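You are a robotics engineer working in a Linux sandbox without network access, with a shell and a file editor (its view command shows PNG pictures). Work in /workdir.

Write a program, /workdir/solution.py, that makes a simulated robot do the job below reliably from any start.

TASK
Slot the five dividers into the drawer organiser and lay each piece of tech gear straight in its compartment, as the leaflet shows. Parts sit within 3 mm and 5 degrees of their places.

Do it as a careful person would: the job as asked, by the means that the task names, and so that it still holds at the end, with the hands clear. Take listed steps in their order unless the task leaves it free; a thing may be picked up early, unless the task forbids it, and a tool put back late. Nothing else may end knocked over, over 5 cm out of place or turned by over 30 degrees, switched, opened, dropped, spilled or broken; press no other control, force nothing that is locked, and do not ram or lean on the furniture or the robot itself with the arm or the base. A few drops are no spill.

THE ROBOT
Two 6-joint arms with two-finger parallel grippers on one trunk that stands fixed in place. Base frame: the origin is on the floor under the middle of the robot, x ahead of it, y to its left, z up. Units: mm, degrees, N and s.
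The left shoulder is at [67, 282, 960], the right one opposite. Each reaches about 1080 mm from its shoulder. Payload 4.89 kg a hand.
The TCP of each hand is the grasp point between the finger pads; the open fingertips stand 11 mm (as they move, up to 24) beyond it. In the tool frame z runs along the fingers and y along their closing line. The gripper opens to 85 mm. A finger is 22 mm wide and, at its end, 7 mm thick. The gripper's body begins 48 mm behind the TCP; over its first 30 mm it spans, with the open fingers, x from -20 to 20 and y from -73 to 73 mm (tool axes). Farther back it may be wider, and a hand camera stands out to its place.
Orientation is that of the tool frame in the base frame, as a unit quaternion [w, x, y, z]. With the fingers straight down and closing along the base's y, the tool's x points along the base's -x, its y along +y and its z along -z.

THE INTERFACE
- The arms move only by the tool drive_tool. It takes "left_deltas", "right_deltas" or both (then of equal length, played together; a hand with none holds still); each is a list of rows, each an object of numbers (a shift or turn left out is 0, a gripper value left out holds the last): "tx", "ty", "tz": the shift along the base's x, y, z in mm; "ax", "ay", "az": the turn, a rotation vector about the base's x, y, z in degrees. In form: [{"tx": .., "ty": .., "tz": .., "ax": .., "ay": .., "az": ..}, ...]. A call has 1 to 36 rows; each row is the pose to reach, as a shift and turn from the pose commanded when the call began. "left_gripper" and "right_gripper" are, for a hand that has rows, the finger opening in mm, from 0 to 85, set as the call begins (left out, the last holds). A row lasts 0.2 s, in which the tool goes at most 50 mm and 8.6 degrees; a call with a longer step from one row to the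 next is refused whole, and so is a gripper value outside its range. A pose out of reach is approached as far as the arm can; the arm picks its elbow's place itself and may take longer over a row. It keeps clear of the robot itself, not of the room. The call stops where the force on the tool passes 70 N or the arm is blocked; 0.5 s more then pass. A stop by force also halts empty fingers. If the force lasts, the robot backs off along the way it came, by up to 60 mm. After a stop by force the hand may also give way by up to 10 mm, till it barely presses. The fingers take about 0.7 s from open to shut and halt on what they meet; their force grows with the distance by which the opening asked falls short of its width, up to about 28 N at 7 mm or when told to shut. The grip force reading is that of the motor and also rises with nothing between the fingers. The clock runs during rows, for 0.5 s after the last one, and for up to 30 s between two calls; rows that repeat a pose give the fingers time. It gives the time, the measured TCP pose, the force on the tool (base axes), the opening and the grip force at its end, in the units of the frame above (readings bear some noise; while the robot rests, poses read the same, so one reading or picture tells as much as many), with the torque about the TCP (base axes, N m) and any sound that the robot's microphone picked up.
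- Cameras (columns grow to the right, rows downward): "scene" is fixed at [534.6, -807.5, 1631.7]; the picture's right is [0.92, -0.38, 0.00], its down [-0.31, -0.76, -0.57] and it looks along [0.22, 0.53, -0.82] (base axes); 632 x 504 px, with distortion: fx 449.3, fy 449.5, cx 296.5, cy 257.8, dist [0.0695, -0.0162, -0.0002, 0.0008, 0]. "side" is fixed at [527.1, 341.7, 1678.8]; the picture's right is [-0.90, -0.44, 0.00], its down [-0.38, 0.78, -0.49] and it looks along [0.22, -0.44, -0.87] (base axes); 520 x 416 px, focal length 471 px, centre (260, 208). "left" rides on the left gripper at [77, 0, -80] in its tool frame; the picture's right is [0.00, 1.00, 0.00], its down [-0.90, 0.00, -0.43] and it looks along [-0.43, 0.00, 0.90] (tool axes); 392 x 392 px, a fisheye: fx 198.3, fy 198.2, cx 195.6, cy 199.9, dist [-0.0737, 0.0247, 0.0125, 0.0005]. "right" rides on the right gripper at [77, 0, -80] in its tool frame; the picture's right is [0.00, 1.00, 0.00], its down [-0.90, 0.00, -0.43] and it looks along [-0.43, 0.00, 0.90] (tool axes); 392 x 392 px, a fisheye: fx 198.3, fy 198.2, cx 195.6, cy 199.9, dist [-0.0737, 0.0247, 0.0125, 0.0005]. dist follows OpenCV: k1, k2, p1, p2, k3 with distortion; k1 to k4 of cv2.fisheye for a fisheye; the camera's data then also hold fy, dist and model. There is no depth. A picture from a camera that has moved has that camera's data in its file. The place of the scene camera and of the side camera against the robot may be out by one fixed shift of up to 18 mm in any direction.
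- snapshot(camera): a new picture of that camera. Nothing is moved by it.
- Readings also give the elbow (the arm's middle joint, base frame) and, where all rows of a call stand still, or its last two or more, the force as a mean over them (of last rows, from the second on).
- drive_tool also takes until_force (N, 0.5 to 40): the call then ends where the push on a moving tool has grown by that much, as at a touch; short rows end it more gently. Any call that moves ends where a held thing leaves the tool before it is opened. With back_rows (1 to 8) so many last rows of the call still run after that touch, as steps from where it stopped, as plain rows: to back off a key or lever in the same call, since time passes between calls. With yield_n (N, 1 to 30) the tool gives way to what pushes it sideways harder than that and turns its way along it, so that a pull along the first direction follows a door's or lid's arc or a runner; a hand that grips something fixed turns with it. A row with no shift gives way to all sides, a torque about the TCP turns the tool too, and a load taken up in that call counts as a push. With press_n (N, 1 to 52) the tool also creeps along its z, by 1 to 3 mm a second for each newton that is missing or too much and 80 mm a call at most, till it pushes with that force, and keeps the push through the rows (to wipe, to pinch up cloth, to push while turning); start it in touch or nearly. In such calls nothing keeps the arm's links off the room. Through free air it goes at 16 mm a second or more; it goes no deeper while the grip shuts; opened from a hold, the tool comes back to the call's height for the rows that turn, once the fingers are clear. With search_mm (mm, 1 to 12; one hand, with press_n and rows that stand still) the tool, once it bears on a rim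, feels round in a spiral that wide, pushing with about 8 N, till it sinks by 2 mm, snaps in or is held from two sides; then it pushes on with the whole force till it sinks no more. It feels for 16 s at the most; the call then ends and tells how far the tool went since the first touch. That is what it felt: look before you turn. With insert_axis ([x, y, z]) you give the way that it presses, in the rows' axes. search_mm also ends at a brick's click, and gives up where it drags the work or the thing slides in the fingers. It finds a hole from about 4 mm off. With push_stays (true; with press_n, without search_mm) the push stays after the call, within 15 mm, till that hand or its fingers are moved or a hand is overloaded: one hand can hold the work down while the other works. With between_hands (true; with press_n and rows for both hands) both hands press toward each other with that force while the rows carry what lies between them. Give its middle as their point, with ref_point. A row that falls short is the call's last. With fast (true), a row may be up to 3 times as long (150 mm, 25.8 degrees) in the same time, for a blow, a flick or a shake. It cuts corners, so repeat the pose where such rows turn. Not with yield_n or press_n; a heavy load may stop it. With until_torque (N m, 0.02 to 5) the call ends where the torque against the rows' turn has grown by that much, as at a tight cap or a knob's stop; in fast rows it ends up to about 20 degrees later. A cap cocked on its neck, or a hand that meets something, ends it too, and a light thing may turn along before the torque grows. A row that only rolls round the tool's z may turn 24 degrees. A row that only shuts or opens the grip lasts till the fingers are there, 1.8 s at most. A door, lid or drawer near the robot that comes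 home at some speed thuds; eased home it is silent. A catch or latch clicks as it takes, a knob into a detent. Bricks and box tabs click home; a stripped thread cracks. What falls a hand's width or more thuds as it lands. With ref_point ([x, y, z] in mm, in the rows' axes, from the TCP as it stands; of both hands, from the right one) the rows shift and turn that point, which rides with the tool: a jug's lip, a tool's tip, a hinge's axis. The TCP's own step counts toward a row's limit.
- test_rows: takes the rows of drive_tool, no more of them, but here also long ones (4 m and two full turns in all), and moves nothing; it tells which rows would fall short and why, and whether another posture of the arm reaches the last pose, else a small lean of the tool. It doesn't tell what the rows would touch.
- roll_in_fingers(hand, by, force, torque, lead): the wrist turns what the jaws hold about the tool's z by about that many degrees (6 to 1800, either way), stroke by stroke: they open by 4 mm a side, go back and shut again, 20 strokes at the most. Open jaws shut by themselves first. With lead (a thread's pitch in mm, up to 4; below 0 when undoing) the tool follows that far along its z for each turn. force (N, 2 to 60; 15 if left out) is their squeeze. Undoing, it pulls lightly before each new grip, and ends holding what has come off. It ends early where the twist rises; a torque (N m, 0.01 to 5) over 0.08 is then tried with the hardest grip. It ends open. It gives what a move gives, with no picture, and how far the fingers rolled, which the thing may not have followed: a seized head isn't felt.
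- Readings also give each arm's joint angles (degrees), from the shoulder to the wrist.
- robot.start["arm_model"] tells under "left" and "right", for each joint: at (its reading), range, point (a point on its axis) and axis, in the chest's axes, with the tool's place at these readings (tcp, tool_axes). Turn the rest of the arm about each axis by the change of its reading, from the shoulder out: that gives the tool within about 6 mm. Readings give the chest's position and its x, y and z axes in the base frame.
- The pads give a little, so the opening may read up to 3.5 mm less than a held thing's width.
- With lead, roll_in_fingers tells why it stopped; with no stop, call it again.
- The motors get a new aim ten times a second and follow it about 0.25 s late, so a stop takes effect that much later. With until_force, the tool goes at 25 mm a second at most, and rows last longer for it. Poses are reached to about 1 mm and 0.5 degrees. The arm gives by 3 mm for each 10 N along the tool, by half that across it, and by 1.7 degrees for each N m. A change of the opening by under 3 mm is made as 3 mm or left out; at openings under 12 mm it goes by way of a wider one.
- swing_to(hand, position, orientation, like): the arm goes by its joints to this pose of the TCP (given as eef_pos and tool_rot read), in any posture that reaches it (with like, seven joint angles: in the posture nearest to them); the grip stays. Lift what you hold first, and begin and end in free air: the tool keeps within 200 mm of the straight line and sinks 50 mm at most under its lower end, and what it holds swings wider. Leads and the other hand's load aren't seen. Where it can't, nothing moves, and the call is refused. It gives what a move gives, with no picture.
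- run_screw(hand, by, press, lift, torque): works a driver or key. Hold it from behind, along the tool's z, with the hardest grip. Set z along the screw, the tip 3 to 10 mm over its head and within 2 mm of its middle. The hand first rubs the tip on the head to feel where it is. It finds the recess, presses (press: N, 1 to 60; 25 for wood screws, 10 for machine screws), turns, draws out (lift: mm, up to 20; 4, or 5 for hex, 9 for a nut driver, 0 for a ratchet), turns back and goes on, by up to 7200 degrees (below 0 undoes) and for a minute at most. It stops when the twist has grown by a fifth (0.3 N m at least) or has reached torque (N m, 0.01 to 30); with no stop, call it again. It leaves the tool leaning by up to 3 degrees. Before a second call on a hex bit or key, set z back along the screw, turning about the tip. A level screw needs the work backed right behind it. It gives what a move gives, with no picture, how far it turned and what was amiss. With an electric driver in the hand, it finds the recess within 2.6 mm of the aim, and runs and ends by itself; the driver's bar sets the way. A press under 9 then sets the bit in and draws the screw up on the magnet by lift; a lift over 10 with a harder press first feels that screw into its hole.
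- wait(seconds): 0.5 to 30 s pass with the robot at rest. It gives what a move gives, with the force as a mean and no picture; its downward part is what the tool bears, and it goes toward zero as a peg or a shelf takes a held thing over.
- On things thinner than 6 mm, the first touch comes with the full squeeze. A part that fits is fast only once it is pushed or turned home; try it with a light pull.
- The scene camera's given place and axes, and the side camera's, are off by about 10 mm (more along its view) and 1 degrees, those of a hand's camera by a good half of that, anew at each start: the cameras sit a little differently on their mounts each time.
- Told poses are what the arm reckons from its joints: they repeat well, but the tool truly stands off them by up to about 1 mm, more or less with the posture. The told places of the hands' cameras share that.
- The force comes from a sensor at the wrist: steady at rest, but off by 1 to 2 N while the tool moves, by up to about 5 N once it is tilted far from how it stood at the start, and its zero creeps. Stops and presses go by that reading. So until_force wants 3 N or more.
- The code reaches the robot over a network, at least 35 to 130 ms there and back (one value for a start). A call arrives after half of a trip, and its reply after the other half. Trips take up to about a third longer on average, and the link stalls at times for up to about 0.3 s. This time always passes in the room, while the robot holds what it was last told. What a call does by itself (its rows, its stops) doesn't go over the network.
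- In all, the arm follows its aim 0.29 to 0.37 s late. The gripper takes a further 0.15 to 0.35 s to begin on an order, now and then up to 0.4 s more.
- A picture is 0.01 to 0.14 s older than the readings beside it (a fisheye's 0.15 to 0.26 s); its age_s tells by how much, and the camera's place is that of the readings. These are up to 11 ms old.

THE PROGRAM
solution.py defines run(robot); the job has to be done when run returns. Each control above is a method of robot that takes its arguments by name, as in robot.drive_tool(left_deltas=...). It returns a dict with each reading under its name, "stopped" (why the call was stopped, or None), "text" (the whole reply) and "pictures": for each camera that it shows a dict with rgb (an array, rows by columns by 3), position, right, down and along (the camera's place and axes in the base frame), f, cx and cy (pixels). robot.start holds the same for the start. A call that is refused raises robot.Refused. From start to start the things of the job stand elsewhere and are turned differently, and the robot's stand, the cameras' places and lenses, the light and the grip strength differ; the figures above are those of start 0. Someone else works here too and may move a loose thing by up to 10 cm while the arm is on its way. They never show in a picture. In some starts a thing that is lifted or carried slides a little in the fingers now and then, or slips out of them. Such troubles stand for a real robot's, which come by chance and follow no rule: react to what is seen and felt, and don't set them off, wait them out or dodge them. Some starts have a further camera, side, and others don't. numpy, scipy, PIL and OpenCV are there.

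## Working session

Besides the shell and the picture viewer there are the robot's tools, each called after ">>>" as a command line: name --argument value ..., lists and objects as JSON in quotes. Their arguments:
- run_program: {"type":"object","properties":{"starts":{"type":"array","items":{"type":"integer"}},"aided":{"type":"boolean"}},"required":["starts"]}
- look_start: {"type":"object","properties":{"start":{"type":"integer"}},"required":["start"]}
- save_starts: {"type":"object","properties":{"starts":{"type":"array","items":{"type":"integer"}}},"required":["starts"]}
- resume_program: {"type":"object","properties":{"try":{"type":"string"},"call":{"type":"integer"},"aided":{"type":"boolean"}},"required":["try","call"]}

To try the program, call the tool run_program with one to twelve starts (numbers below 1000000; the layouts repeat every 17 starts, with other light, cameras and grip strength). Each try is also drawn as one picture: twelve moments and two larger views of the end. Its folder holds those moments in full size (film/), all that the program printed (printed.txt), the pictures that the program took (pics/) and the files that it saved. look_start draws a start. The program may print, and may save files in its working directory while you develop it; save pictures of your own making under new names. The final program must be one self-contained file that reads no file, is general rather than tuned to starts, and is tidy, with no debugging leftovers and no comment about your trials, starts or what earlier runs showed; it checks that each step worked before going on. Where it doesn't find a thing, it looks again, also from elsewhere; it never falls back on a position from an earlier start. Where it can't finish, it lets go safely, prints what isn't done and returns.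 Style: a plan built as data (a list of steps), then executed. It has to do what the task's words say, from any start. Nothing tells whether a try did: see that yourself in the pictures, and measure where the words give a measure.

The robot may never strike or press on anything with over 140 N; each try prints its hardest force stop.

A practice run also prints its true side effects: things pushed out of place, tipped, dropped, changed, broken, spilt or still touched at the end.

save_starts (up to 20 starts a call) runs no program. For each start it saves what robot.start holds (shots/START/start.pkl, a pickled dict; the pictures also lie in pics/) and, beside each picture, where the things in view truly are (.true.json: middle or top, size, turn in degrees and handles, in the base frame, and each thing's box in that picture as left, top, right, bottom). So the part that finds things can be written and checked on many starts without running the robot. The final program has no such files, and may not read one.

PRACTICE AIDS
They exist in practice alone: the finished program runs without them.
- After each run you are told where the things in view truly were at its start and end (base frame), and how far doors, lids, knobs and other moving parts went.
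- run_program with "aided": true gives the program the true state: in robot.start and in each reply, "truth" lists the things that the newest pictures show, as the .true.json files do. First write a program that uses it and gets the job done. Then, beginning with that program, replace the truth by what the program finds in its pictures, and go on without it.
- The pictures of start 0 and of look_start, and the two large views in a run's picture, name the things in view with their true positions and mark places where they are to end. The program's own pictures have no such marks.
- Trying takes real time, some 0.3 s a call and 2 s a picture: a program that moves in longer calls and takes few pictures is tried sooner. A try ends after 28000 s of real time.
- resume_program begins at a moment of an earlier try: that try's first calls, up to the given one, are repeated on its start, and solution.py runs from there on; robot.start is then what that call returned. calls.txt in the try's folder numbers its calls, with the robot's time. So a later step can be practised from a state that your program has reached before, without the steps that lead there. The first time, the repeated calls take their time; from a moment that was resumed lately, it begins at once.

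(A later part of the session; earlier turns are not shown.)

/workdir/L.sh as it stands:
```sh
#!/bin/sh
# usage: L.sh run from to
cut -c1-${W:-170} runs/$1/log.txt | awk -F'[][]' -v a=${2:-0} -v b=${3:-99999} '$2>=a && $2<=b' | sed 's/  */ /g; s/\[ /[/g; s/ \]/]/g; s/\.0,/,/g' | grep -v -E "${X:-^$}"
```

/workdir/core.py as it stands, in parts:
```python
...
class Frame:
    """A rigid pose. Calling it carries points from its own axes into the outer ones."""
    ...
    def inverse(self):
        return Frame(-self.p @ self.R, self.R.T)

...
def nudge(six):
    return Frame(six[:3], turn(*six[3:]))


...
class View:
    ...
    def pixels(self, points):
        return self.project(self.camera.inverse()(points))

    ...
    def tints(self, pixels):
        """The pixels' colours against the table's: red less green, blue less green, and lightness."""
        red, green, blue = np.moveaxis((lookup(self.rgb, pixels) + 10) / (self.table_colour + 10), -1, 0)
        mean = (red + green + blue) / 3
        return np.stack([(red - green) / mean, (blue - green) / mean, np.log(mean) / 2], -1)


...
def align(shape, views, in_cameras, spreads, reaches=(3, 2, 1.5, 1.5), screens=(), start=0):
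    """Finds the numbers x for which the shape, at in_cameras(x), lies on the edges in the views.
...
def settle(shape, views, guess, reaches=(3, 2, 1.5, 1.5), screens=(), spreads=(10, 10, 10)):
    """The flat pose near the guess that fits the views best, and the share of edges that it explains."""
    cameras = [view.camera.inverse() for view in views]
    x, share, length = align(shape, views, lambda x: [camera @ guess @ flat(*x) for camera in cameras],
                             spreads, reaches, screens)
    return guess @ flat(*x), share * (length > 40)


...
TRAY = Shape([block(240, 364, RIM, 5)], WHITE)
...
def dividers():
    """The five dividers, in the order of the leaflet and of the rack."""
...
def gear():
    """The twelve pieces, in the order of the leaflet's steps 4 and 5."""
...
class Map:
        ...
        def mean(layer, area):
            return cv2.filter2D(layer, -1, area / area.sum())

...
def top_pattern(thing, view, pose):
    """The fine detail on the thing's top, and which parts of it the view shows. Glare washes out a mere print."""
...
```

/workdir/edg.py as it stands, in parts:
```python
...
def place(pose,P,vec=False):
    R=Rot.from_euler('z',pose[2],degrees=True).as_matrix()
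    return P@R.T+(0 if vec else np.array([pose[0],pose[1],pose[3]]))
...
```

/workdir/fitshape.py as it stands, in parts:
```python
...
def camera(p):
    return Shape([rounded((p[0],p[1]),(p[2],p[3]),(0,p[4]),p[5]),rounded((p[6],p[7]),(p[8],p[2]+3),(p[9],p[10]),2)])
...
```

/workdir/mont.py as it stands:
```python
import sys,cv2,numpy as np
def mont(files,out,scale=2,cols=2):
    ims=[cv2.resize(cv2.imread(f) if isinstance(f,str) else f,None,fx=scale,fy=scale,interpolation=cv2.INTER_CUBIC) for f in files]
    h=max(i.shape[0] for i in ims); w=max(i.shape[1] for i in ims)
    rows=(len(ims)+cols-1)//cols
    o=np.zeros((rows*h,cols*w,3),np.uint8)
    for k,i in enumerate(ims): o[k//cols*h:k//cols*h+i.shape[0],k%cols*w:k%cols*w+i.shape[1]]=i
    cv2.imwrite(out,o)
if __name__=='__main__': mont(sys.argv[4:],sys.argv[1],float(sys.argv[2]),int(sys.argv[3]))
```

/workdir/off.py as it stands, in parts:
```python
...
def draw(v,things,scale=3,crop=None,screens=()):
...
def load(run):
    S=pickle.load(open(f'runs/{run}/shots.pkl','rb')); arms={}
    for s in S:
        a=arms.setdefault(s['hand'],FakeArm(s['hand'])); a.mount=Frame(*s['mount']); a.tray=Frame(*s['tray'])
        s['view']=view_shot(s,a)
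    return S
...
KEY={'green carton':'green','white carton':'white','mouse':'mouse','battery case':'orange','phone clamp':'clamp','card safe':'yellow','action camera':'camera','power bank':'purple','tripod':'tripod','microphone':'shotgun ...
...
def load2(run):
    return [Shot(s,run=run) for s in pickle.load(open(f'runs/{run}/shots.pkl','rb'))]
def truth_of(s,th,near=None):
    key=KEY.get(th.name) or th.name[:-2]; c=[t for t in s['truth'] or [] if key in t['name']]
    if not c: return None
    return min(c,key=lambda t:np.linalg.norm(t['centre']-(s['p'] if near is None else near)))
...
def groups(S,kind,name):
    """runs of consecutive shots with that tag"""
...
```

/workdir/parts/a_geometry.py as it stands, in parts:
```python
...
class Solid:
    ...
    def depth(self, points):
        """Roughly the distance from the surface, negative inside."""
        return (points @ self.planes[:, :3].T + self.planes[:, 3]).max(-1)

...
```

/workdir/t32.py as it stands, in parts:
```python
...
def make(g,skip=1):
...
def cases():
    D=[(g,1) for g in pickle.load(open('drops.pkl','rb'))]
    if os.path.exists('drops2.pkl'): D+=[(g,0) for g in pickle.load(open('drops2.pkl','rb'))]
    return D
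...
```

```bash
cd /workdir && cat > t38.py <<'E'
from off import *
import sys
run=sys.argv[1]; S=load2(run); G={t.name:t for t in gear()+dividers()}
rows=[]
for call in map(int,sys.argv[2:]):
    k=[i for i,s in enumerate(S) if s['call']==call][0]; g=S[k-4:k+1]; th=G[g[-1]['tag'][5:]]
    t=truth_of(g[-1],th,g[-1]['at'][0]) if th.name in KEY or th.crest else None
    c=np.array(t['centre'],float) if t else g[-1]['at'][0]
    rows.append(np.hstack([draw(s['view'],[],2,(c,80)) for s in g]))
cv2.imwrite('v1.png',np.vstack(rows))
E
python t38.py 043_start8 411 702 824; for c in 411 824; do grep -E "^\[$c\]" runs/043_start8/log2.txt | sort -k2 -r | head -7; done; W=170 X="hover|sight|tray |narrow|release|over|shifts|down|rack|TRAY" ./L.sh 043_start8 1700 2200 | grep -A3 -E "card safe|action camera \[" | cut -c1-150 | head -50
```

```text
[411]        0.51 share 0.63 fill 0.56 marks -0.02 unreal 0.32 [ 656. -139.  778.] [-0.02 -0.97  0.25] 7 False
[411]        0.50 share 0.65 fill 0.55 marks -0.04 unreal 0.32 [ 655. -139.  778.] [0.06 0.96 0.28] -172 False
[411]        0.50 share 0.62 fill 0.56 marks -0.03 unreal 0.32 [ 656. -140.  777.] [0.03 0.97 0.23] -173 False
[411]        0.49 share 0.62 fill 0.57 marks -0.04 unreal 0.32 [ 656. -140.  777.] [-0.03 -0.97  0.23] 7 False
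[411]        0.49 share 0.61 fill 0.57 marks -0.03 unreal 0.32 [ 656. -140.  777.] [0.03 0.97 0.22] -173 False
[411]        0.48 share 0.60 fill 0.56 marks -0.03 unreal 0.32 [ 656. -140.  778.] [0.02 0.97 0.23] -173 False
[411]        0.47 share 0.57 fill 0.55 marks 0.00 unreal 0.32 [ 656. -139.  778.] [-0.02  0.94 -0.33] 7 False
[824]        0.84 share 0.50 fill 0.87 marks -0.00 unreal 0.00 [ 658. -274.  759.] [ 0. -1.  0.] 1 True
[824]        0.82 share 0.63 fill 0.87 marks -0.00 unreal 0.16 [ 658. -277.  756.] [ 0.07 -0.99 -0.1 ] 2 False
[824]        0.81 share 0.46 fill 0.87 marks 0.00 unreal 0.00 [ 658. -274.  759.] [-0.  1.  0.] -177 True
[824]        0.71 share 0.48 fill 0.87 marks -0.11 unreal 0.00 [ 658. -274.  759.] [-0. -1. -0.] -179 True
[824]        0.71 share 0.47 fill 0.87 marks -0.11 unreal 0.00 [ 658. -274.  759.] [-0. -1. -0.] -178 True
[824]        0.71 share 0.46 fill 0.87 marks -0.10 unreal 0.00 [ 658. -274.  759.] [ 0.  1. -0.] 3 True
[824]        0.70 share 0.67 fill 0.88 marks -0.16 unreal 0.16 [ 658. -277.  756.] [-0.09 -0.99  0.09] -178 False
[1736] card safe [('right', 28, [-54, 22, -8, 0.0], [-24, 24.1, 10.5]), ('left', 52, [-0, -0, -20, 0.0], [12.2, -0, 29.6])] cost 9.6 to [13. 300. 0
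[1740] closed False [0.4 -0.1 -0.4] 21.1 21.0 37.4
[1748] closed False [0.5 -0. 0.4] 31.9 32 35.6
[1760] card safe [('right', 46, [0, 0, -0, 0.0], [0, 0, 27.2])] cost 0.7 to [75. -32. 4.] [0. 0. 1.]
[1764] closed False [-0.4 -0.1 0.6] 31.9 32 35.9
[1776] check 2 [0.5 -0.8] -0.4 0.83 truth [0.9 -1.3 -0.5] 0
[1781] check 2 [0.7 0.1] 0.3 0.92 truth None
--
[1857] action camera [('right', 69.8, [-91, 15, -12, 0.0], [-1.6, -25.8, 12.0]), ('left', 46, [0, 0, -0, 0.0], [-11, 3, 41.7])] cost 13.3 to [13. 300.
[1861] closed False [0.9 -0.6 2.4] 50.9 60.0 2.1
[1863] SETBACK the fingers didn't close on it
[1874] hunt [678. -384. 739.] -> [-76.6 -93. 19.6] [0.16 0.99 -0.] 8 merit 1.23 truth [0.7 -0.1 0.] 0 tilt 90 vs 90
[1874] action camera [('right', 59.3, [-170, 11, 7, -0.0], [22.9, 27.2, 23.5]), ('left', 46, [0, 0, -10, 0.0], [-13.2, 3, 43.2])] cost 11.7 to [13. 30
[1879] closed False [-0.4 -0.3 0.5] 43.9 42.5 42.0
[1888] closed False [0.2 1.8 -0.9] 30.0 26 42.1
[1894] SETBACK the fingers didn't close on it
--
[1995] action camera [('right', 74, [-81, -0, 0, 0.0], [0, 6.8, 21.0]), ('left', 46, [-90, 0, -0, 0.0], [-11, 3, 41.7])] cost 3.6 to [13. 300. 0.
[1999] closed False [-0.1 0.6 0.8] 64.3 60.0 41.7
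[2001] SETBACK the fingers didn't close on it
[2012] hunt [861. -609. 739.] -> [101.6 -394.8 16.] [0. 1. -0.] 5 merit 0.89 truth [0.2 -0.4 0.1] 1 tilt 90 vs 90
--
[2023] action camera [('right', 74, [-87, -0, 0, 0.0], [0, 6.8, 14.0]), ('left', 46, [-90, 0, -0, 0.0], [-11, 3, 41.7])] cost 4.1 to [13. 300. 0.
[2027] closed False [-0.7 -0.2 0.8] 63.6 60.0 41.9
[2029] SETBACK the fingers didn't close on it
[2040] hunt [861. -614. 739.] -> [99.4 -394.4 16.] [0. 1. 0.] -176 merit 0.99 truth [-0.4 -0.4 -0.3] 0 tilt 90 vs 90
[2040] action camera [('right', 74, [-86, 0, 0, -0.0], [0, 6.8, 7.0]), ('left', 46, [-90, 0, -0, 0.0], [-11, 3, 41.7])] cost 4.6 to [13. 300. 0.]
[2044] closed False [-0.1 -0. 0.2] 63.1 60.0 41.8
[2051] closed False [0.1 1.2 -0.4] 29.3 26 41.8
[2062] action camera [('right', 40, [90, 0, -0, 0.0], [-11, 3, 41.7])] cost 0.9 to [-75. -32. 4.] [0. 0. 1.]
[2066] closed False [-0.3 -0.2 0.3] 25.9 26 38.2
[2078] check 2 [0.5 0.] 0.3 0.8 truth [0.6 0. 0.] 0
[2084] check 2 [1.7 -0.5] 0.1 0.72 truth [1.4 -0.3 0.] 0
```

View /workdir/v1.png

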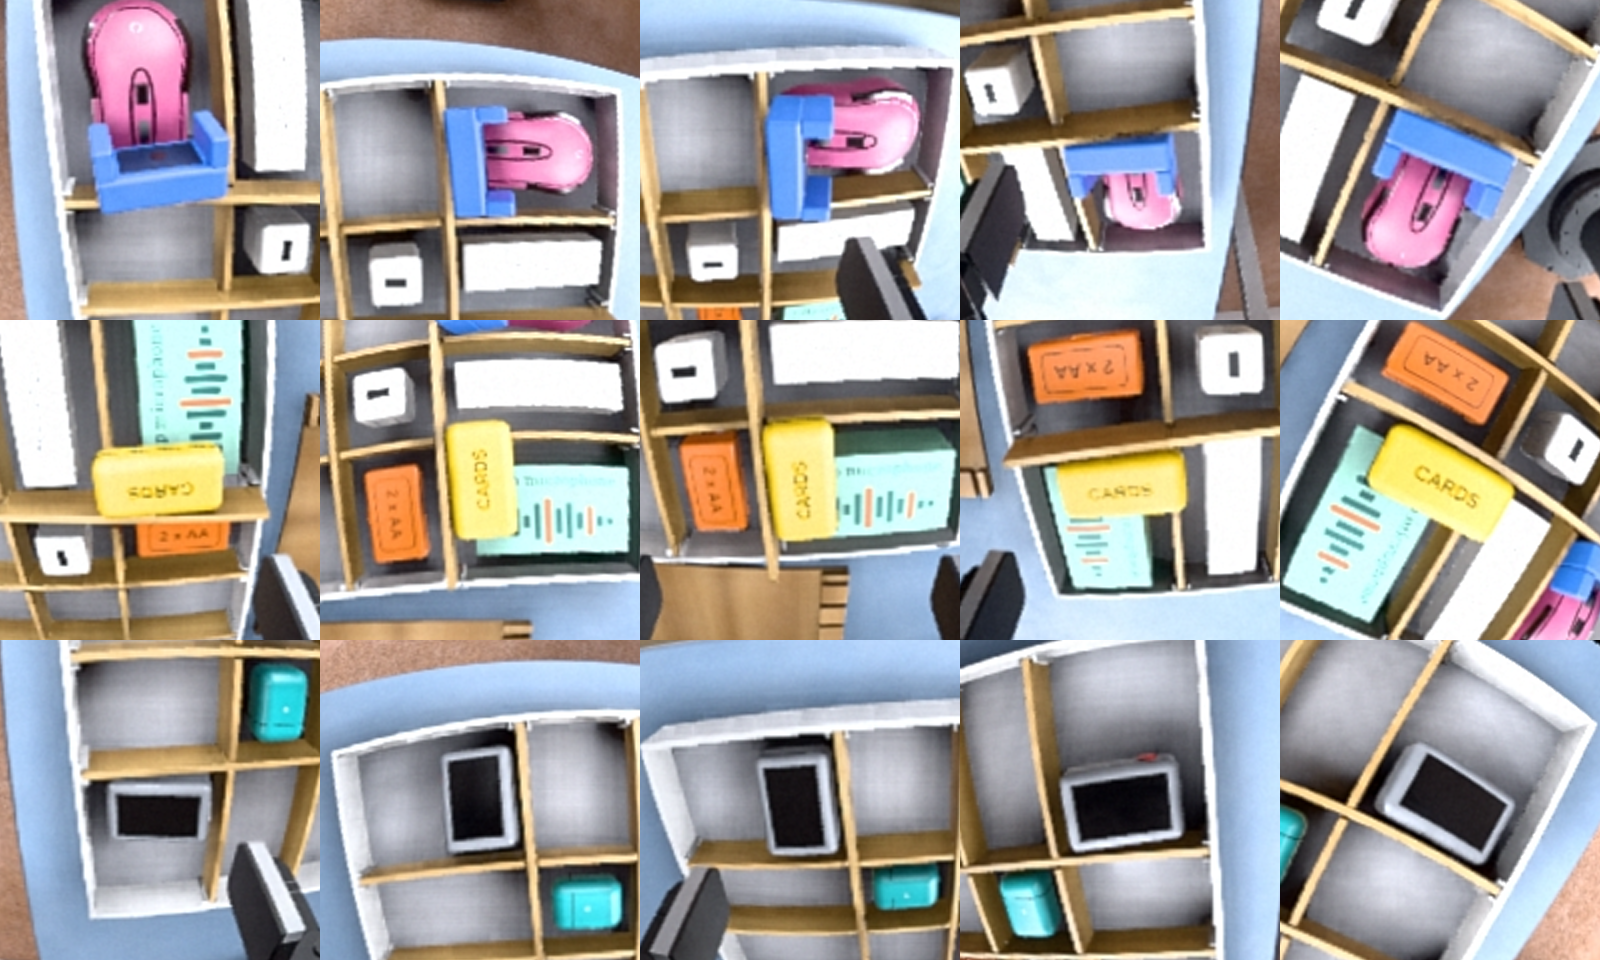

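```bash
cd /workdir && cat > t43.py <<'E'
import pickle,sys,numpy as np
for run in sys.argv[1:]:
    S=pickle.load(open(f'runs/{run}/shots.pkl','rb')); prev={}; out=[]
    for s in S:
        if not s['tray'] or not s['truth']: continue
        p,R=s['tray']
        for t in s['truth']:
            if 'divider' in t['name']:
                l=(np.array(t['centre'])-p)@R
                if abs(l[0])<45 and abs(l[1])<75 and t.get('tilt',0)<30:
                    key=t['name'][0]+str(int(round((l[0] if t['name'][0]=='l' else l[1])/32)))
                    z=t['centre'][2]-758
                    if z<35 and abs(z-prev.get(key,0))>=1 and 'divider' not in s['tag']: out.append(f"{key}:{z:.0f}/{t.get('tilt',0)}@{s['call']}({s['tag'][:12]})"); prev[key]=z
    print(run,' '.join(out))
E
python t43.py 043_start8 043_start4 043_start15 040_start2 040_start5 039_start3 039_start7 038_start1 038_start10 038_start12 038_start16 | cut -c1-700;  W=150 X="hover|sight|tray |over|shifts|rack" ./L.sh 043_start8 300 400
```

```text
043_start8 l1:12/4@367(check batter) s2:16/7@367(check batter) s0:9/5@367(check batter) s-2:6/4@367(check batter) l1:11/4@578(lost card sa) s0:8/5@578(lost card sa) s-2:5/3@603(lost card sa) l1:10/3@660(lost card sa) s2:17/8@677(lost card sa) s0:7/4@677(lost card sa) s-2:4/2@677(lost card sa) l1:0/0@694(lost card sa) s2:16/6@694(lost card sa) s0:0/0@694(lost card sa) s-2:0/0@694(lost card sa) s2:15/7@710(lost card sa) s2:16/7@726(lost card sa) s2:17/7@769(top earbud c) s2:0/1@801(check earbud)
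043_start4 
043_start15 
040_start2 
040_start5 
039_start3 
039_start7 
038_start1 
038_start10 
038_start12 
038_start16 
[301] closed False [0.4 0.1 0.1] 52.1 52 35.1
[303] CHAOS drop at 7 of 15
[304] SETBACK it slipped out of the fingers
[315] hunt [655. -277. 739.] -> [-78. -47.2 40.1] [0.5 0.04 0.86] -88 merit 1.35 truth [0.3 1.6 1.5] -0 tilt 29 vs 30
[315] mouse [('left', 66, [-86, -10, -3, 0.0], [18.3, 0, 26.1])] cost 2.0 to [-75. 122. 4.] [0. 0. 1.]
[321] closed False [0.1 0.1 0.5] 49.9 52 32.9
[325] down [0.5 -0.3 1.1] 49.7
[326] release 49.7 [2.8 1.8 1.8] 54.5 0.1
[332] check 2 [-0.6 1.8] -2.4 0.66 truth [-0.8 1.3 -0.5] 0
[349] check 7 [-0.6 1.5] -1.1 0.77 truth [-0.8 1.3 -0.5] 0
[352] battery case [('right', 47, [-88, 0, -0, 0.0], [0, 0, 27.1])] cost 1.0 to [75. 32. 4.] [0. 0. 1.]
[356] closed False [0.3 -0. 0.3] 32.9 33 36.1
[361] down [0.1 0.2 0.3] 32.9
[363] narrow 33.1 0.1
[364] release 32.9 [0.4 -0.6 -0.2] 35.3 0.1
[370] check 2 [-0.9 0.2] 0.0 0.93 truth [-1. -0.2 0.] 0
[373] charger [('left', 44, [-63, 0, -0, 0.0], [0, 0, 35.4])] cost 0.5 to [0. 32. 4.] [0. 0. 1.]
[377] closed False [0.3 0.1 0.4] 30.0 30 35.3
[381] down [-0.2 -0. 0.2] 30.0
[382] release 30.0 [1.9 0.9 1.3] 32.9 0.1
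[388] check 2 [-0.3 0.1] -0.4 0.98 truth None
[391] phone clamp [('left', 46, [57, 0, -0, 0.0], [0, 0, 26.2])] cost 0.9 to [-75. 32. 4.] [0. 0. 1.]
[395] closed False [-0.2 0.5 0.] 31.9 32 37.0
[397] CHAOS drop at 13 of 15
[398] SETBACK it slipped out of the fingers
```

```bash
cd /workdir && for r in 038_start1 038_start10 038_start12 038_start16 039_start3 039_start7 040_start2 040_start5 043_start4 043_start8 043_start15; do echo -n "$r: "; grep -A1 -E "narrow" runs/$r/log.txt | grep -v '^--' | sed 's/\[[0-9]*\] *//; s/  */ /g; s/narrow /n/; s/release /r/' | paste - - | awk '{printf "%s/%s>%s(%s) ", $3,$1,$(NF-1),$2}'; echo; done; grep -h release runs/04[03]_start{2,4,5,8,15}/log.txt 2>/dev/null | sed 's/\[[0-9]*\] *//; s/  */ /g; s/\[ /[/' | awk '$2>20' | sort -k2 -n | awk '{k=int($2+0.5); if (c[k]++<4) print}'
cat > t44.py <<'E'
from off import *
import sys
D=dividers()
for run in sys.argv[1:]:
    S=load2(run); out=[]
    for th in gear():
        for g in groups(S,'check',th.name):
            vs=[s['view'] for s in g[:2]]
            if len(vs)<2: continue
            tray,sh=settle(TRAY,vs,vs[0].tray,(4,3,2,1.5)); cams=[v.camera.inverse() for v in vs]; row=[]
            for d in D:
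                pose=tray@d.place
                x,share,length=align(d.crest,vs,lambda x:[c@pose@nudge(x) for c in cams],(0.5,0.5,5,1e-3,2,0.1),(4,3,2,1.5))
                row.append((abs(x[2])+abs(x[4])*d.size[0]/115,x[2],share))
            out.append((g[0]['call'],np.array(row)))
            for s in g: s.pop('view',None)
    out.sort(key=lambda o:o[0]); A=np.array([o[1] for o in out])
    if run=='043_start8':
        for c,r in out[:9]: print(c,r[:,1].round(1),r[:,0].round(1),r[:,2].round(2))
    print(run,'z',A[:,:,1].mean(0).round(1),A[:,:,1].max(0).round(1),'end',A[:,:,0].max(0).round(1),'share',A[:,:,2].min(0).round(2),flush=True)
E
python t44.py 043_start8 038_start1 038_start10 038_start12 040_start5 039_start7
```

```text
038_start1: r32.9/n33.6>33.6(0.0) r33.6/n34.3>34.3(0.1) r31.9/n33.1>33.1(0.1) r31.9/n33.1>33.1(0.1) 
038_start10: r32.8/n33.2>35.2(0.0) r32.0/n32.5>32.5(0.0) r32.0/n32.8>32.8(0.1) r32.0/n32.5>32.5(0.0) 
038_start12: r32.8/n33.9>33.9(0.1) r32.0/n33.1>33.1(0.1) r32.0/n33.1>33.1(0.0) r32.0/n33.1>33.1(0.1) 
038_start16: r32.7/n33.7>33.7(0.0) r32.0/n33.3>33.3(0.0) r32.0/n33.3>33.3(0.1) r32.0/n32.7>32.7(0.2) 
039_start3: r32.8/n33.6>33.6(0.1) r32.0/n32.4>34.8(0.0) r32.0/n32.8>32.8(0.0) r32.0/n32.8>32.8(0.1) 
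039_start7: r32.7/n32.7>34.6(2.1) r31.9/n32.7>32.7(0.1) r31.9/n31.9>33.8(0.6) 
040_start2: r4.0/n4.5>4.5(0.0) r33.2/n34.0>34.0(0.2) r32.8/n32.8>34.8(8.0) r32.5/n33.2>33.2(0.3) r33.2/n34.5>34.5(0.0) r32.0/n32.8>32.8(0.1) r32.0/n32.8>32.8(0.1) 
040_start5: r32.8/n33.2>35.2(0.1) r32.0/n32.4>34.8(0.1) r32.0/n33.2>33.2(0.1) 
043_start4: r32.9/n32.9>34.7(4.5) r31.9/n32.5>32.5(0.1) r31.9/n32.9>32.9(0.1) r31.9/n33.2>33.2(0.1) 
043_start8: r32.9/n33.1>35.3(0.1) r31.9/n32.9>32.9(0.0) r31.9/n32.9>32.9(0.0) 
043_start15: r33.3/n32.8>34.7(4.5) r31.9/n32.5>32.5(0.0) r31.9/n31.9>33.9(11.1) r32.5/n33.3>33.3(0.0) r31.9/n31.9>33.9(4.0) r31.9/n32.8>32.8(0.1) 
release 25.9 [0.9 1.9 0. ] 28.1 0.1
release 25.9 [15. 15. 15.] 30.0 0.1
release 25.9 [3.8 2.8 2.8] 30.0 0.1
release 26.0 [0.9 1.9 0. ] 28.0 0.0
release 29.5 [1.9 0.9 0.9] 31.7 0.0
release 29.6 [1.9 0.9 0.9] 32.0 0.1
release 29.7 [1.9 0.9 0.9] 32.8 0.0
release 30.0 [1.9 0.9 0.9] 32.8 0.0
release 31.9 [0.8 -0.1 0.2] 32.5 0.0
release 31.9 [0.8 -0.1 0.2] 32.5 0.1
release 31.9 [0.8 0.3 -0.1] 32.9 0.1
release 31.9 [0.8 0.3 -0.1] 33.9 0.1
release 32.5 [0.9 -0.1 -0.1] 33.3 0.0
release 32.5 [1.1 0.6 0.6] 33.2 0.3
release 32.8 [0.4 -0.6 -0.2] 34.8 0.0
release 32.8 [0.4 -0.6 -0.2] 35.2 0.0
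release 34.7 [10.3 9.3 9.3] 39.5 0.0
release 34.7 [10.3 9.3 9.3] 39.7 0.0
release 34.8 [10.3 9.3 9.3] 39.5 0.1
release 34.8 [10.3 9.3 9.3] 39.6 0.1
release 43.9 [15. 15. 15.] 48.7 0.0
release 48.7 [3.4 2.4 2.4] 53.2 0.0
release 49.2 [3.4 2.4 2.4] 53.5 0.0
release 49.2 [3.4 2.4 2.4] 53.5 0.1
release 49.2 [3.4 2.4 2.4] 53.6 0.2
release 49.7 [2.8 1.8 1.8] 54.5 0.1
release 49.9 [2.8 1.8 1.8] 54.2 0.0
release 49.9 [2.8 1.9 1.8] 54.5 0.0
release 50.0 [2.8 1.9 1.8] 54.4 0.0
release 50.5 [2.8 1.8 1.8] 55.5 0.1
release 52.0 [1.8 0.8 0.8] 54.4 0.1
release 52.0 [1.8 0.8 0.8] 54.8 0.1
release 52.1 [1.8 0.8 0.8] 54.9 0.0
release 52.4 [1.8 0.8 0.8] 54.9 0.0
272 [-0.7 -0.8 -0.9 -1.  -0.6] [0.7 1.3 1.2 1.3 0.8] [0.98 0.99 0.96 0.99 0.96]
290 [-0.4 -0.6  0.3 -0.3  0. ] [0.5 0.7 0.4 0.4 0.5] [0.99 0.99 0.92 0.95 0.94]
329 [-0.6 -0.4 -0.  -0.4 -0. ] [1.3 1.  0.4 0.6 0.1] [0.96 0.99 1.   0.87 0.86]
367 [-0.7 -1.   0.3  8.8  5.6] [ 1.1  7.5  7.1 17.6 10.3] [0.95 0.2  0.26 0.93 0.82]
385 [-0.1  2.4 18.1 -1.3  6.9] [ 0.6  5.  28.8 12.2 12.7] [0.94 0.53 0.97 0.26 0.97]
801 [ 0.2 -0.   0.9  5.4  4.7] [0.4 0.6 1.  5.7 5. ] [0.98 0.91 0.86 0.98 0.88]
1297 [-0.4 -0.1  0.2  0.8 -0.3] [0.4 0.4 0.4 1.  0.9] [0.98 0.95 0.9  0.83 1.  ]
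1332 [-0.  -0.   0.1  0.7 -0.3] [0.3 0.5 0.2 0.8 0.7] [0.99 1.   0.81 0.87 1.  ]
1550 [ 0.2 -0.1  0.8 -0.2  0.6] [0.2 0.4 1.1 0.5 1. ] [0.99 0.95 0.92 0.93 0.99]
043_start8 z [-0.2 -0.   1.5  0.8  1. ] [ 0.7  2.4 18.1  8.8  6.9] end [ 1.4  7.5 28.8 17.6 12.7] share [0.91 0.2  0.26 0.26 0.82]
038_start1 z [-0.6 -0.9 -0.4 -0.3 -0.5] [0.5 1.  0.7 1.  1.4] end [2.9 6.7 3.9 2.9 3.4] share [0.76 0.91 0.82 0.69 0.74]
038_start10 z [-0.2 -0.2 -0.1  0.   0.4] [2.8 1.  2.3 7.1 5.1] end [3.7 1.8 2.6 8.  5.7] share [0.87 0.95 0.72 0.52 0.48]
038_start12 z [-0.1  0.  -0.  -0.3 -0.2] [1.2 0.5 0.7 0.5 1.7] end [5.2 1.6 1.3 3.7 2.3] share [0.94 0.97 0.93 0.99 0.93]
040_start5 z [0.7 0.5 1.2 1.4 0.8] [4.5 1.6 9.6 8.7 6.7] end [ 4.8  3.1 10.6 10.5  7.2] share [0.92 0.97 0.84 0.63 0.55]
039_start7 z [ 0.  -0.5  0.   0.1 -0.3] [ 5.7  4.7 10.   8.9  7.5] end [ 7.1  5.  10.1  9.5  7.9] share [0.73 0.89 0.8  0.77 0.77]
```

```bash
cd /workdir && cat > t44.py <<'E'
from off import *
import sys
D=dividers()
for run in sys.argv[1:]:
    S=load2(run); out=[]
    for th in gear():
        for g in groups(S,'check',th.name):
            vs=[s['view'] for s in g[:2]]
            if len(vs)<2: continue
            tray,sh=settle(TRAY,vs,vs[0].tray,(4,3,2,1.5)); row=[]
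            for d in D:
                if d.bulk.depth(d.place.inverse()(th.place.p))<62:
                    row.append(settle(d.crest,vs,tray@d.place,(1.5,1.5),spreads=(.5,.5,.1))[1])
            out.append((round(min(row),2),g[0]['call'],th.name[:6],round(sh,2)))
            for s in g: s.pop('view',None)
    out.sort()
    print(run,' '.join(f"{a}@{b}{c}({d})" for a,b,c,d in out[:5]),'median',out[len(out)//2][0],flush=True)
E
export OMP_NUM_THREADS=1; (python t44.py 043_start8 038_start1 038_start10 038_start12 038_start16 > o1.txt & python t44.py 040_start5 039_start7 039_start3 043_start4 043_start15 > o2.txt; wait); cat o1.txt o2.txt; sed -n 1,246p parts/a_geometry.py
```

```text
043_start8 0.16@367batter(0.97) 0.19@385charge(0.97) 0.61@1560mouse(0.99) 0.74@1555white (0.98) 0.78@1570charge(0.99) median 0.92
038_start1 0.59@296white (0.97) 0.67@415card s(0.91) 0.75@396phone (0.99) 0.84@278green (0.85) 0.86@356batter(1.0) median 0.95
038_start10 0.68@673batter(0.92) 0.73@668mouse(1.0) 0.74@341mouse(1.0) 0.75@269green (0.99) 0.75@301green (0.99) median 0.83
038_start12 0.01@637card s(1.0) 0.51@467card s(1.0) 0.93@301white (1.0) 0.94@321mouse(1.0) 0.96@596mouse(1.0) median 0.98
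038_start16 0.93@333white (1.0) 0.94@560tripod(1.0) 0.95@387charge(1.0) 0.95@445earbud(1.0) 0.97@578microp(0.92) median 0.98
040_start5 0.84@315green (1.0) 0.85@335white (0.99) 0.86@446charge(0.97) 0.86@467phone (0.96) 0.87@509earbud(0.98) median 0.94
039_start7 0.01@782phone (0.91) 0.59@560earbud(0.92) 0.61@462batter(0.93) 0.64@656tripod(0.96) 0.64@796phone (0.91) median 0.73
039_start3 0.85@314green (1.0) 0.86@354white (0.96) 0.88@572earbud(0.99) 0.9@470charge(0.98) 0.91@721white (0.98) median 0.95
043_start4 0.91@418charge(1.0) 0.92@286green (1.0) 0.93@322white (1.0) 0.94@380batter(1.0) 0.94@437phone (1.0) median 0.97
043_start15 0.82@286green (1.0) 0.84@957mouse(1.0) 0.87@315white (1.0) 0.88@429charge(1.0) 0.89@643earbud(0.99) median 0.96
"""Slots five dividers into a drawer organiser and lays twelve pieces of gear in it.

Every thing is found by fitting the edges of its known shape to pictures from the hand
cameras, which are first calibrated on the organiser's rim. Units: mm, degrees, N.
"""
import itertools
from contextlib import suppress
from dataclasses import dataclass, replace
from functools import cached_property, lru_cache

import cv2
import numpy as np
from scipy.optimize import least_squares
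from scipy.spatial import ConvexHull
from scipy.spatial.transform import Rotation

TABLE = 740.0
UP = np.array([0.0, 0.0, 1.0])
CUBE_TURNS = Rotation.create_group("O").as_matrix().round()


class Trouble(Exception):
    """A step can't be finished."""


class Setback(Trouble):
    """An attempt has failed, but another may work."""


class Moved(Setback):
    """A thing seems to have left its place while the hand came."""


# ---------------------------------------------------------------- frames and shapes

def turn(x=0.0, y=0.0, z=0.0):
    """The rotation matrix of a rotation vector in degrees."""
    return cv2.Rodrigues(np.radians(np.array([x, y, z], float)))[0]


def rotvec(matrix):
    return Rotation.from_matrix(matrix).as_rotvec(degrees=True)


def wrap(angle, period=360.0):
    return (angle + period / 2) % period - period / 2


def unit(vectors):
    return vectors / (np.linalg.norm(vectors, axis=-1, keepdims=True) + 1e-12)


class Frame:
    """A rigid pose. Calling it carries points from its own axes into the outer ones."""

    def __init__(self, p=(0, 0, 0), R=np.eye(3)):
        self.p = np.array(p, float)
        self.R = R

    def __call__(self, points):
        return np.asarray(points, float) @ self.R.T + self.p

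    def __matmul__(self, inner):
        return Frame(self(inner.p), self.R @ inner.R)

    def inverse(self):
        return Frame(-self.p @ self.R, self.R.T)

    def shifted(self, shift):
        return Frame(self.p + shift, self.R)

    def at_height(self, z):
        return Frame([*self.p[:2], z], self.R)

    @property
    def yaw(self):
        return np.degrees(np.arctan2(self.R[1, 0], self.R[0, 0]))


def flat(x, y, yaw=0.0, z=0.0):
    return Frame([x, y, z], turn(z=yaw))


def nudge(six):
    return Frame(six[:3], turn(*six[3:]))


def about(point, motion):
    """The motion with its turn made round the point."""
    return Frame(point) @ motion @ Frame(-point)


def halfway(first, second):
    """The pose between two flat ones."""
    between = first.inverse() @ second
    return first @ flat(*between.p[:2] / 2, between.yaw / 2)


def offset(pose, goal, period=360):
    """How far (mm) and by how much turned (degrees) a pose lies from a goal, seen from above."""
    between = goal.inverse() @ pose
    return np.hypot(*between.p[:2]), abs(wrap(between.yaw, period))


class Solid:
    """A convex body with points along its edges."""

    def __init__(self, corners, spacing=3.0):
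        self.corners = np.array(corners, float)
        hull = ConvexHull(self.corners)
        self.planes = np.unique(hull.equations.round(6), axis=0)
        points, tangents, faces, lengths = [], [], [], []
        for face, (triangle, neighbours) in enumerate(zip(hull.simplices, hull.neighbors)):
            for k, other in enumerate(neighbours):
                pair = hull.equations[[face, other]]
                if other < face or pair[0, :3] @ pair[1, :3] > 0.99999:
                    continue
                a, b = self.corners[np.delete(triangle, k)]
                length = np.linalg.norm(b - a)
                count = int(np.ceil(length / spacing))
                points += [a + (b - a) * (i + 0.5) / count for i in range(count)]
                tangents += [(b - a) / length] * count
                faces += [pair] * count
                lengths += [length / count] * count
        self.points, self.tangents = np.array(points), np.array(tangents)
        self.faces, self.lengths = np.array(faces), np.array(lengths)
        self.sharp = (self.faces[:, 0, :3] * self.faces[:, 1, :3]).sum(1) < 0.3

    def keep(self, chosen):
        """Forgets all but the chosen edge points."""
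        for name in ("points", "tangents", "faces", "lengths", "sharp"):
            setattr(self, name, getattr(self, name)[chosen])

    def depth(self, points):
        """Roughly the distance from the surface, negative inside."""
        return (points @ self.planes[:, :3].T + self.planes[:, 3]).max(-1)

    def span(self, eye, points, margin=0.0):
        """Where the rays from the eye (0) through the points (1) enter and leave the body."""
        height = self.planes[:, :3] @ eye + self.planes[:, 3] - margin
        rate = (points - eye) @ self.planes[:, :3].T
        cut = -height / np.where(np.abs(rate) < 1e-9, 1e-9, rate)
        return np.where(rate <= -1e-9, cut, 0).max(-1), np.where(rate > -1e-9, cut, 9).min(-1)

    def hides(self, eye, points, margin=0.0):
        enter, leave = self.span(eye, points, margin)
        return (enter < leave) & (enter < 1)


def box(xs, ys, zs, spacing=3.0):
    return Solid(list(itertools.product(xs, ys, zs)), spacing)


def block(length, width, height, spacing=3.0):
    """A box that stands on its frame's origin."""
    return box((-length / 2, length / 2), (-width / 2, width / 2), (0, height), spacing)


def rounded(xs, ys, zs, radius):
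    """A box with rounded edges."""
    low, high = np.transpose([xs, ys, zs])
    ways = unit(np.array([w for w in itertools.product((0, 1, 2), repeat=3) if 2 in w], float))
    return Solid([np.where(side, high - radius + radius * way, low + radius - radius * way)
                  for side in itertools.product((0, 1), repeat=3) for way in ways])


def lathe(profile, y, z):
    """A round body along x; the profile lists (x, radius)."""
    angles = np.radians(np.arange(0, 360, 15))
    return Solid([(x, y + r * np.cos(a), z + r * np.sin(a)) for x, r in profile for a in angles])


def clearance(points, obstacles):
    """The least gap, up to 15 mm, between the points and a list of (solid, frame)."""
    least = 15.0
    for solid, frame in obstacles:
        local = frame.inverse()(points)
        near = ((local > solid.corners.min(0) - least) & (local < solid.corners.max(0) + least)).all(1)
        if near.any():
            least = min(least, solid.depth(local[near]).min())
    return least


@dataclass(eq=False)
class Shape:
    """Solids that move as one. bright gives colour weights by which they outshine all that lies round them."""
    solids: list
    bright: tuple = None
    inner_edges: bool = False

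    def edges(self, eye):
        """The edge points that show from the eye, their tangents, outward ways and lengths."""
        found = []
        for solid in self.solids:
            facing = solid.faces[:, :, :3] @ eye + solid.faces[:, :, 3] > 0
            keep = facing[:, 0] != facing[:, 1]
            if not self.bright:
                keep |= facing.all(1) & solid.sharp
            points = solid.points[keep]
            shows = np.ones(len(points), bool)
            for other in self.solids:
                if other is not solid:
                    enter, leave = other.span(eye, points, 0.2)
                    shows &= (enter > leave) | (self.inner_edges & (enter > 1))
            outward = solid.faces[keep][:, :, :3].sum(1)
            found.append(np.c_[points, solid.tangents[keep], outward, solid.lengths[keep]][shows])
        found = np.vstack(found)
        return found[:, :3], found[:, 3:6], found[:, 6:9], found[:, 9]


# ---------------------------------------------------------------- the hand's own shape

DOWN = np.diag([-1.0, 1.0, -1.0])
CAMERA_IN_TOOL = Frame([77, 0, -80], np.array([[0, 1, 0], [-0.903, 0, -0.429], [-0.429, 0, 0.903]]).T)


def tool_axes(yaw, pitch=0.0, roll=0.0):
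    """Fingers down, swung by pitch in the plane of the pads and by roll across it."""
    return turn(z=yaw) @ turn(x=roll) @ turn(y=-pitch) @ DOWN


def tip_length(opening):
    """How far the fingertips stand beyond the TCP."""
    return float(np.interp(opening, [0, 20, 40, 50, 60, 72, 85], [24.3, 24.1, 22.6, 21, 18.8, 15.5, 11]))


@lru_cache(maxsize=None)
def gripper_solids(opening):
    """Fingers, links, palm, wrist and the two housings at a whole-numbered opening."""
    inner, tip, knuckle = opening / 2, tip_length(opening), 63 + opening / 8.5
    finger = [(inner + y, tip - z) for y, z in ((0, 0), (7, 0), (11.7, 5), (13.1, 10), (13.2, 38), (0, 38))]
    links = [(inner, tip - 38), (inner + 25, tip - 40), (knuckle, -62), (knuckle, -90), (min(inner, 15), -90)]
    solids = [Solid([(x, side * y, z) for x in (-half, half) for y, z in outline], spacing)
              for side in (-1, 1) for outline, half, spacing in ((finger, 11, 2.5), (links, 19, 8))]
    return solids + [box((-20, 20), (-27, 27), (-90, -48), 8), box((-58, 38), (-36, 36), (-290, -83), 15),
                     box((62, 101), (-16, 16), (-116, -82), 10)]


@lru_cache(maxsize=None)
def gripper_points(opening):
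    return np.vstack([np.r_[solid.points, solid.corners] for solid in gripper_solids(opening)])


def hand_clearance(tool, opening, obstacles):
    return clearance(tool(gripper_points(round(opening))), obstacles)
```

```bash
cd /workdir && python - <<'E'
import pickle
from off import *
# keep the new hard cases for the hunt regression
D=pickle.load(open('drops2.pkl','rb')); print(len(D))
F=pickle.load(open('faces.pkl','rb'))
G={t.name:t for t in gear()}
for run,calls in (('043_start8',(411,422,824,835,852,902,952,1874,2012,595)),('040_start2',(457,))):
    S=load2(run)
    for call in calls:
        k=[i for i,s in enumerate(S) if s['call']==call][0]; g=[{k:v for k,v in s.items() if k!='view'} for s in S[k-4:k+1]]
        D.append(g); th=G[g[-1]['tag'][5:]]
        T=[t for t in groups(S,'top',th.name) if 'pose' in t[0]]
        F[run,th.name]=np.pad(np.multiply(*top_pattern(th,T[0][0]['view'],Frame(*T[0][0]['pose']))),((2,2),(2,2),(0,0)))
pickle.dump(D,open('drops2.pkl','wb')); pickle.dump(F,open('faces.pkl','wb'))
from t32 import *
D=cases(); print(len(D))
J,th,V,c,t=make([dict(s) for s in D[50][0]],0)
ctr=np.array(t['centre'],float)
for v in V: print(v.tints(v.pixels(ctr+[[0,0,15],[10,5,15],[0,19,15],[0,60,-15],[0,-45,-15]])).round(2).tolist())
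E
```

```text
12Traceback (most recent call last):
  File "<stdin>", line 11, in <module>
KeyError: ''
```

```bash
cd /workdir && python - <<'E'
import pickle
from off import *
D=pickle.load(open('drops2.pkl','rb')); print(len(D))
F=pickle.load(open('faces.pkl','rb'))
G={t.name:t for t in gear()}
for run,calls in (('043_start8',(411,422,824,835,852,902,952,1874,2012,595)),('040_start2',(457,))):
    S=load2(run)
    for call in calls:
        k=[i for i,s in enumerate(S) if s['call']<=call and 'at' in s][-1]; g=[{k:v for k,v in s.items() if k!='view'} for s in S[k-4:k+1]]
        D.append(g); th=G[g[-1]['tag'][5:]]
        T=[t for t in groups(S,'top',th.name) if 'pose' in t[0]]
        F[run,th.name]=np.pad(np.multiply(*top_pattern(th,T[0][0]['view'],Frame(*T[0][0]['pose']))),((2,2),(2,2),(0,0)))
pickle.dump(D,open('drops2.pkl','wb')); pickle.dump(F,open('faces.pkl','wb'))
from t32 import *
D=cases(); print(len(D))
J,th,V,c,t=make([dict(s) for s in D[50][0]],0)
ctr=np.array(t['centre'],float); print(th.name,ctr)
for v in V: print(v.tints(v.pixels(ctr+[[0,0,15],[10,5,15],[0,19,15],[0,60,-15],[0,-45,-15]])).astype(float).round(2).tolist())
E
```

```text
12
59
action camera [ 669. -324.  759.]
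[[0.43, -0.11, -0.9], [0.39, -0.09, -0.87], [0.15, -0.11, 0.14], [0.19, -0.12, 0.13], [0.17, -0.11, 0.06]]
[[0.28, 0.03, -0.92], [0.27, 0.03, -1.07], [0.16, -0.11, 0.13], [0.19, -0.12, 0.16], [0.17, -0.12, 0.01]]
[[0.35, -0.04, -0.92], [0.39, -0.04, -0.88], [0.16, -0.1, 0.12], [0.18, -0.11, 0.13], [0.18, -0.11, -0.01]]
[[0.33, 0.11, -1.12], [0.29, 0.03, -1.07], [0.19, -0.13, 0.04], [0.2, -0.12, 0.1], [0.19, -0.12, -0.02]]
[[0.27, -0.07, -0.82], [0.2, -0.05, -0.89], [0.08, -0.1, 0.02], [0.11, -0.12, 0.01], [0.1, -0.11, -0.07]]
```

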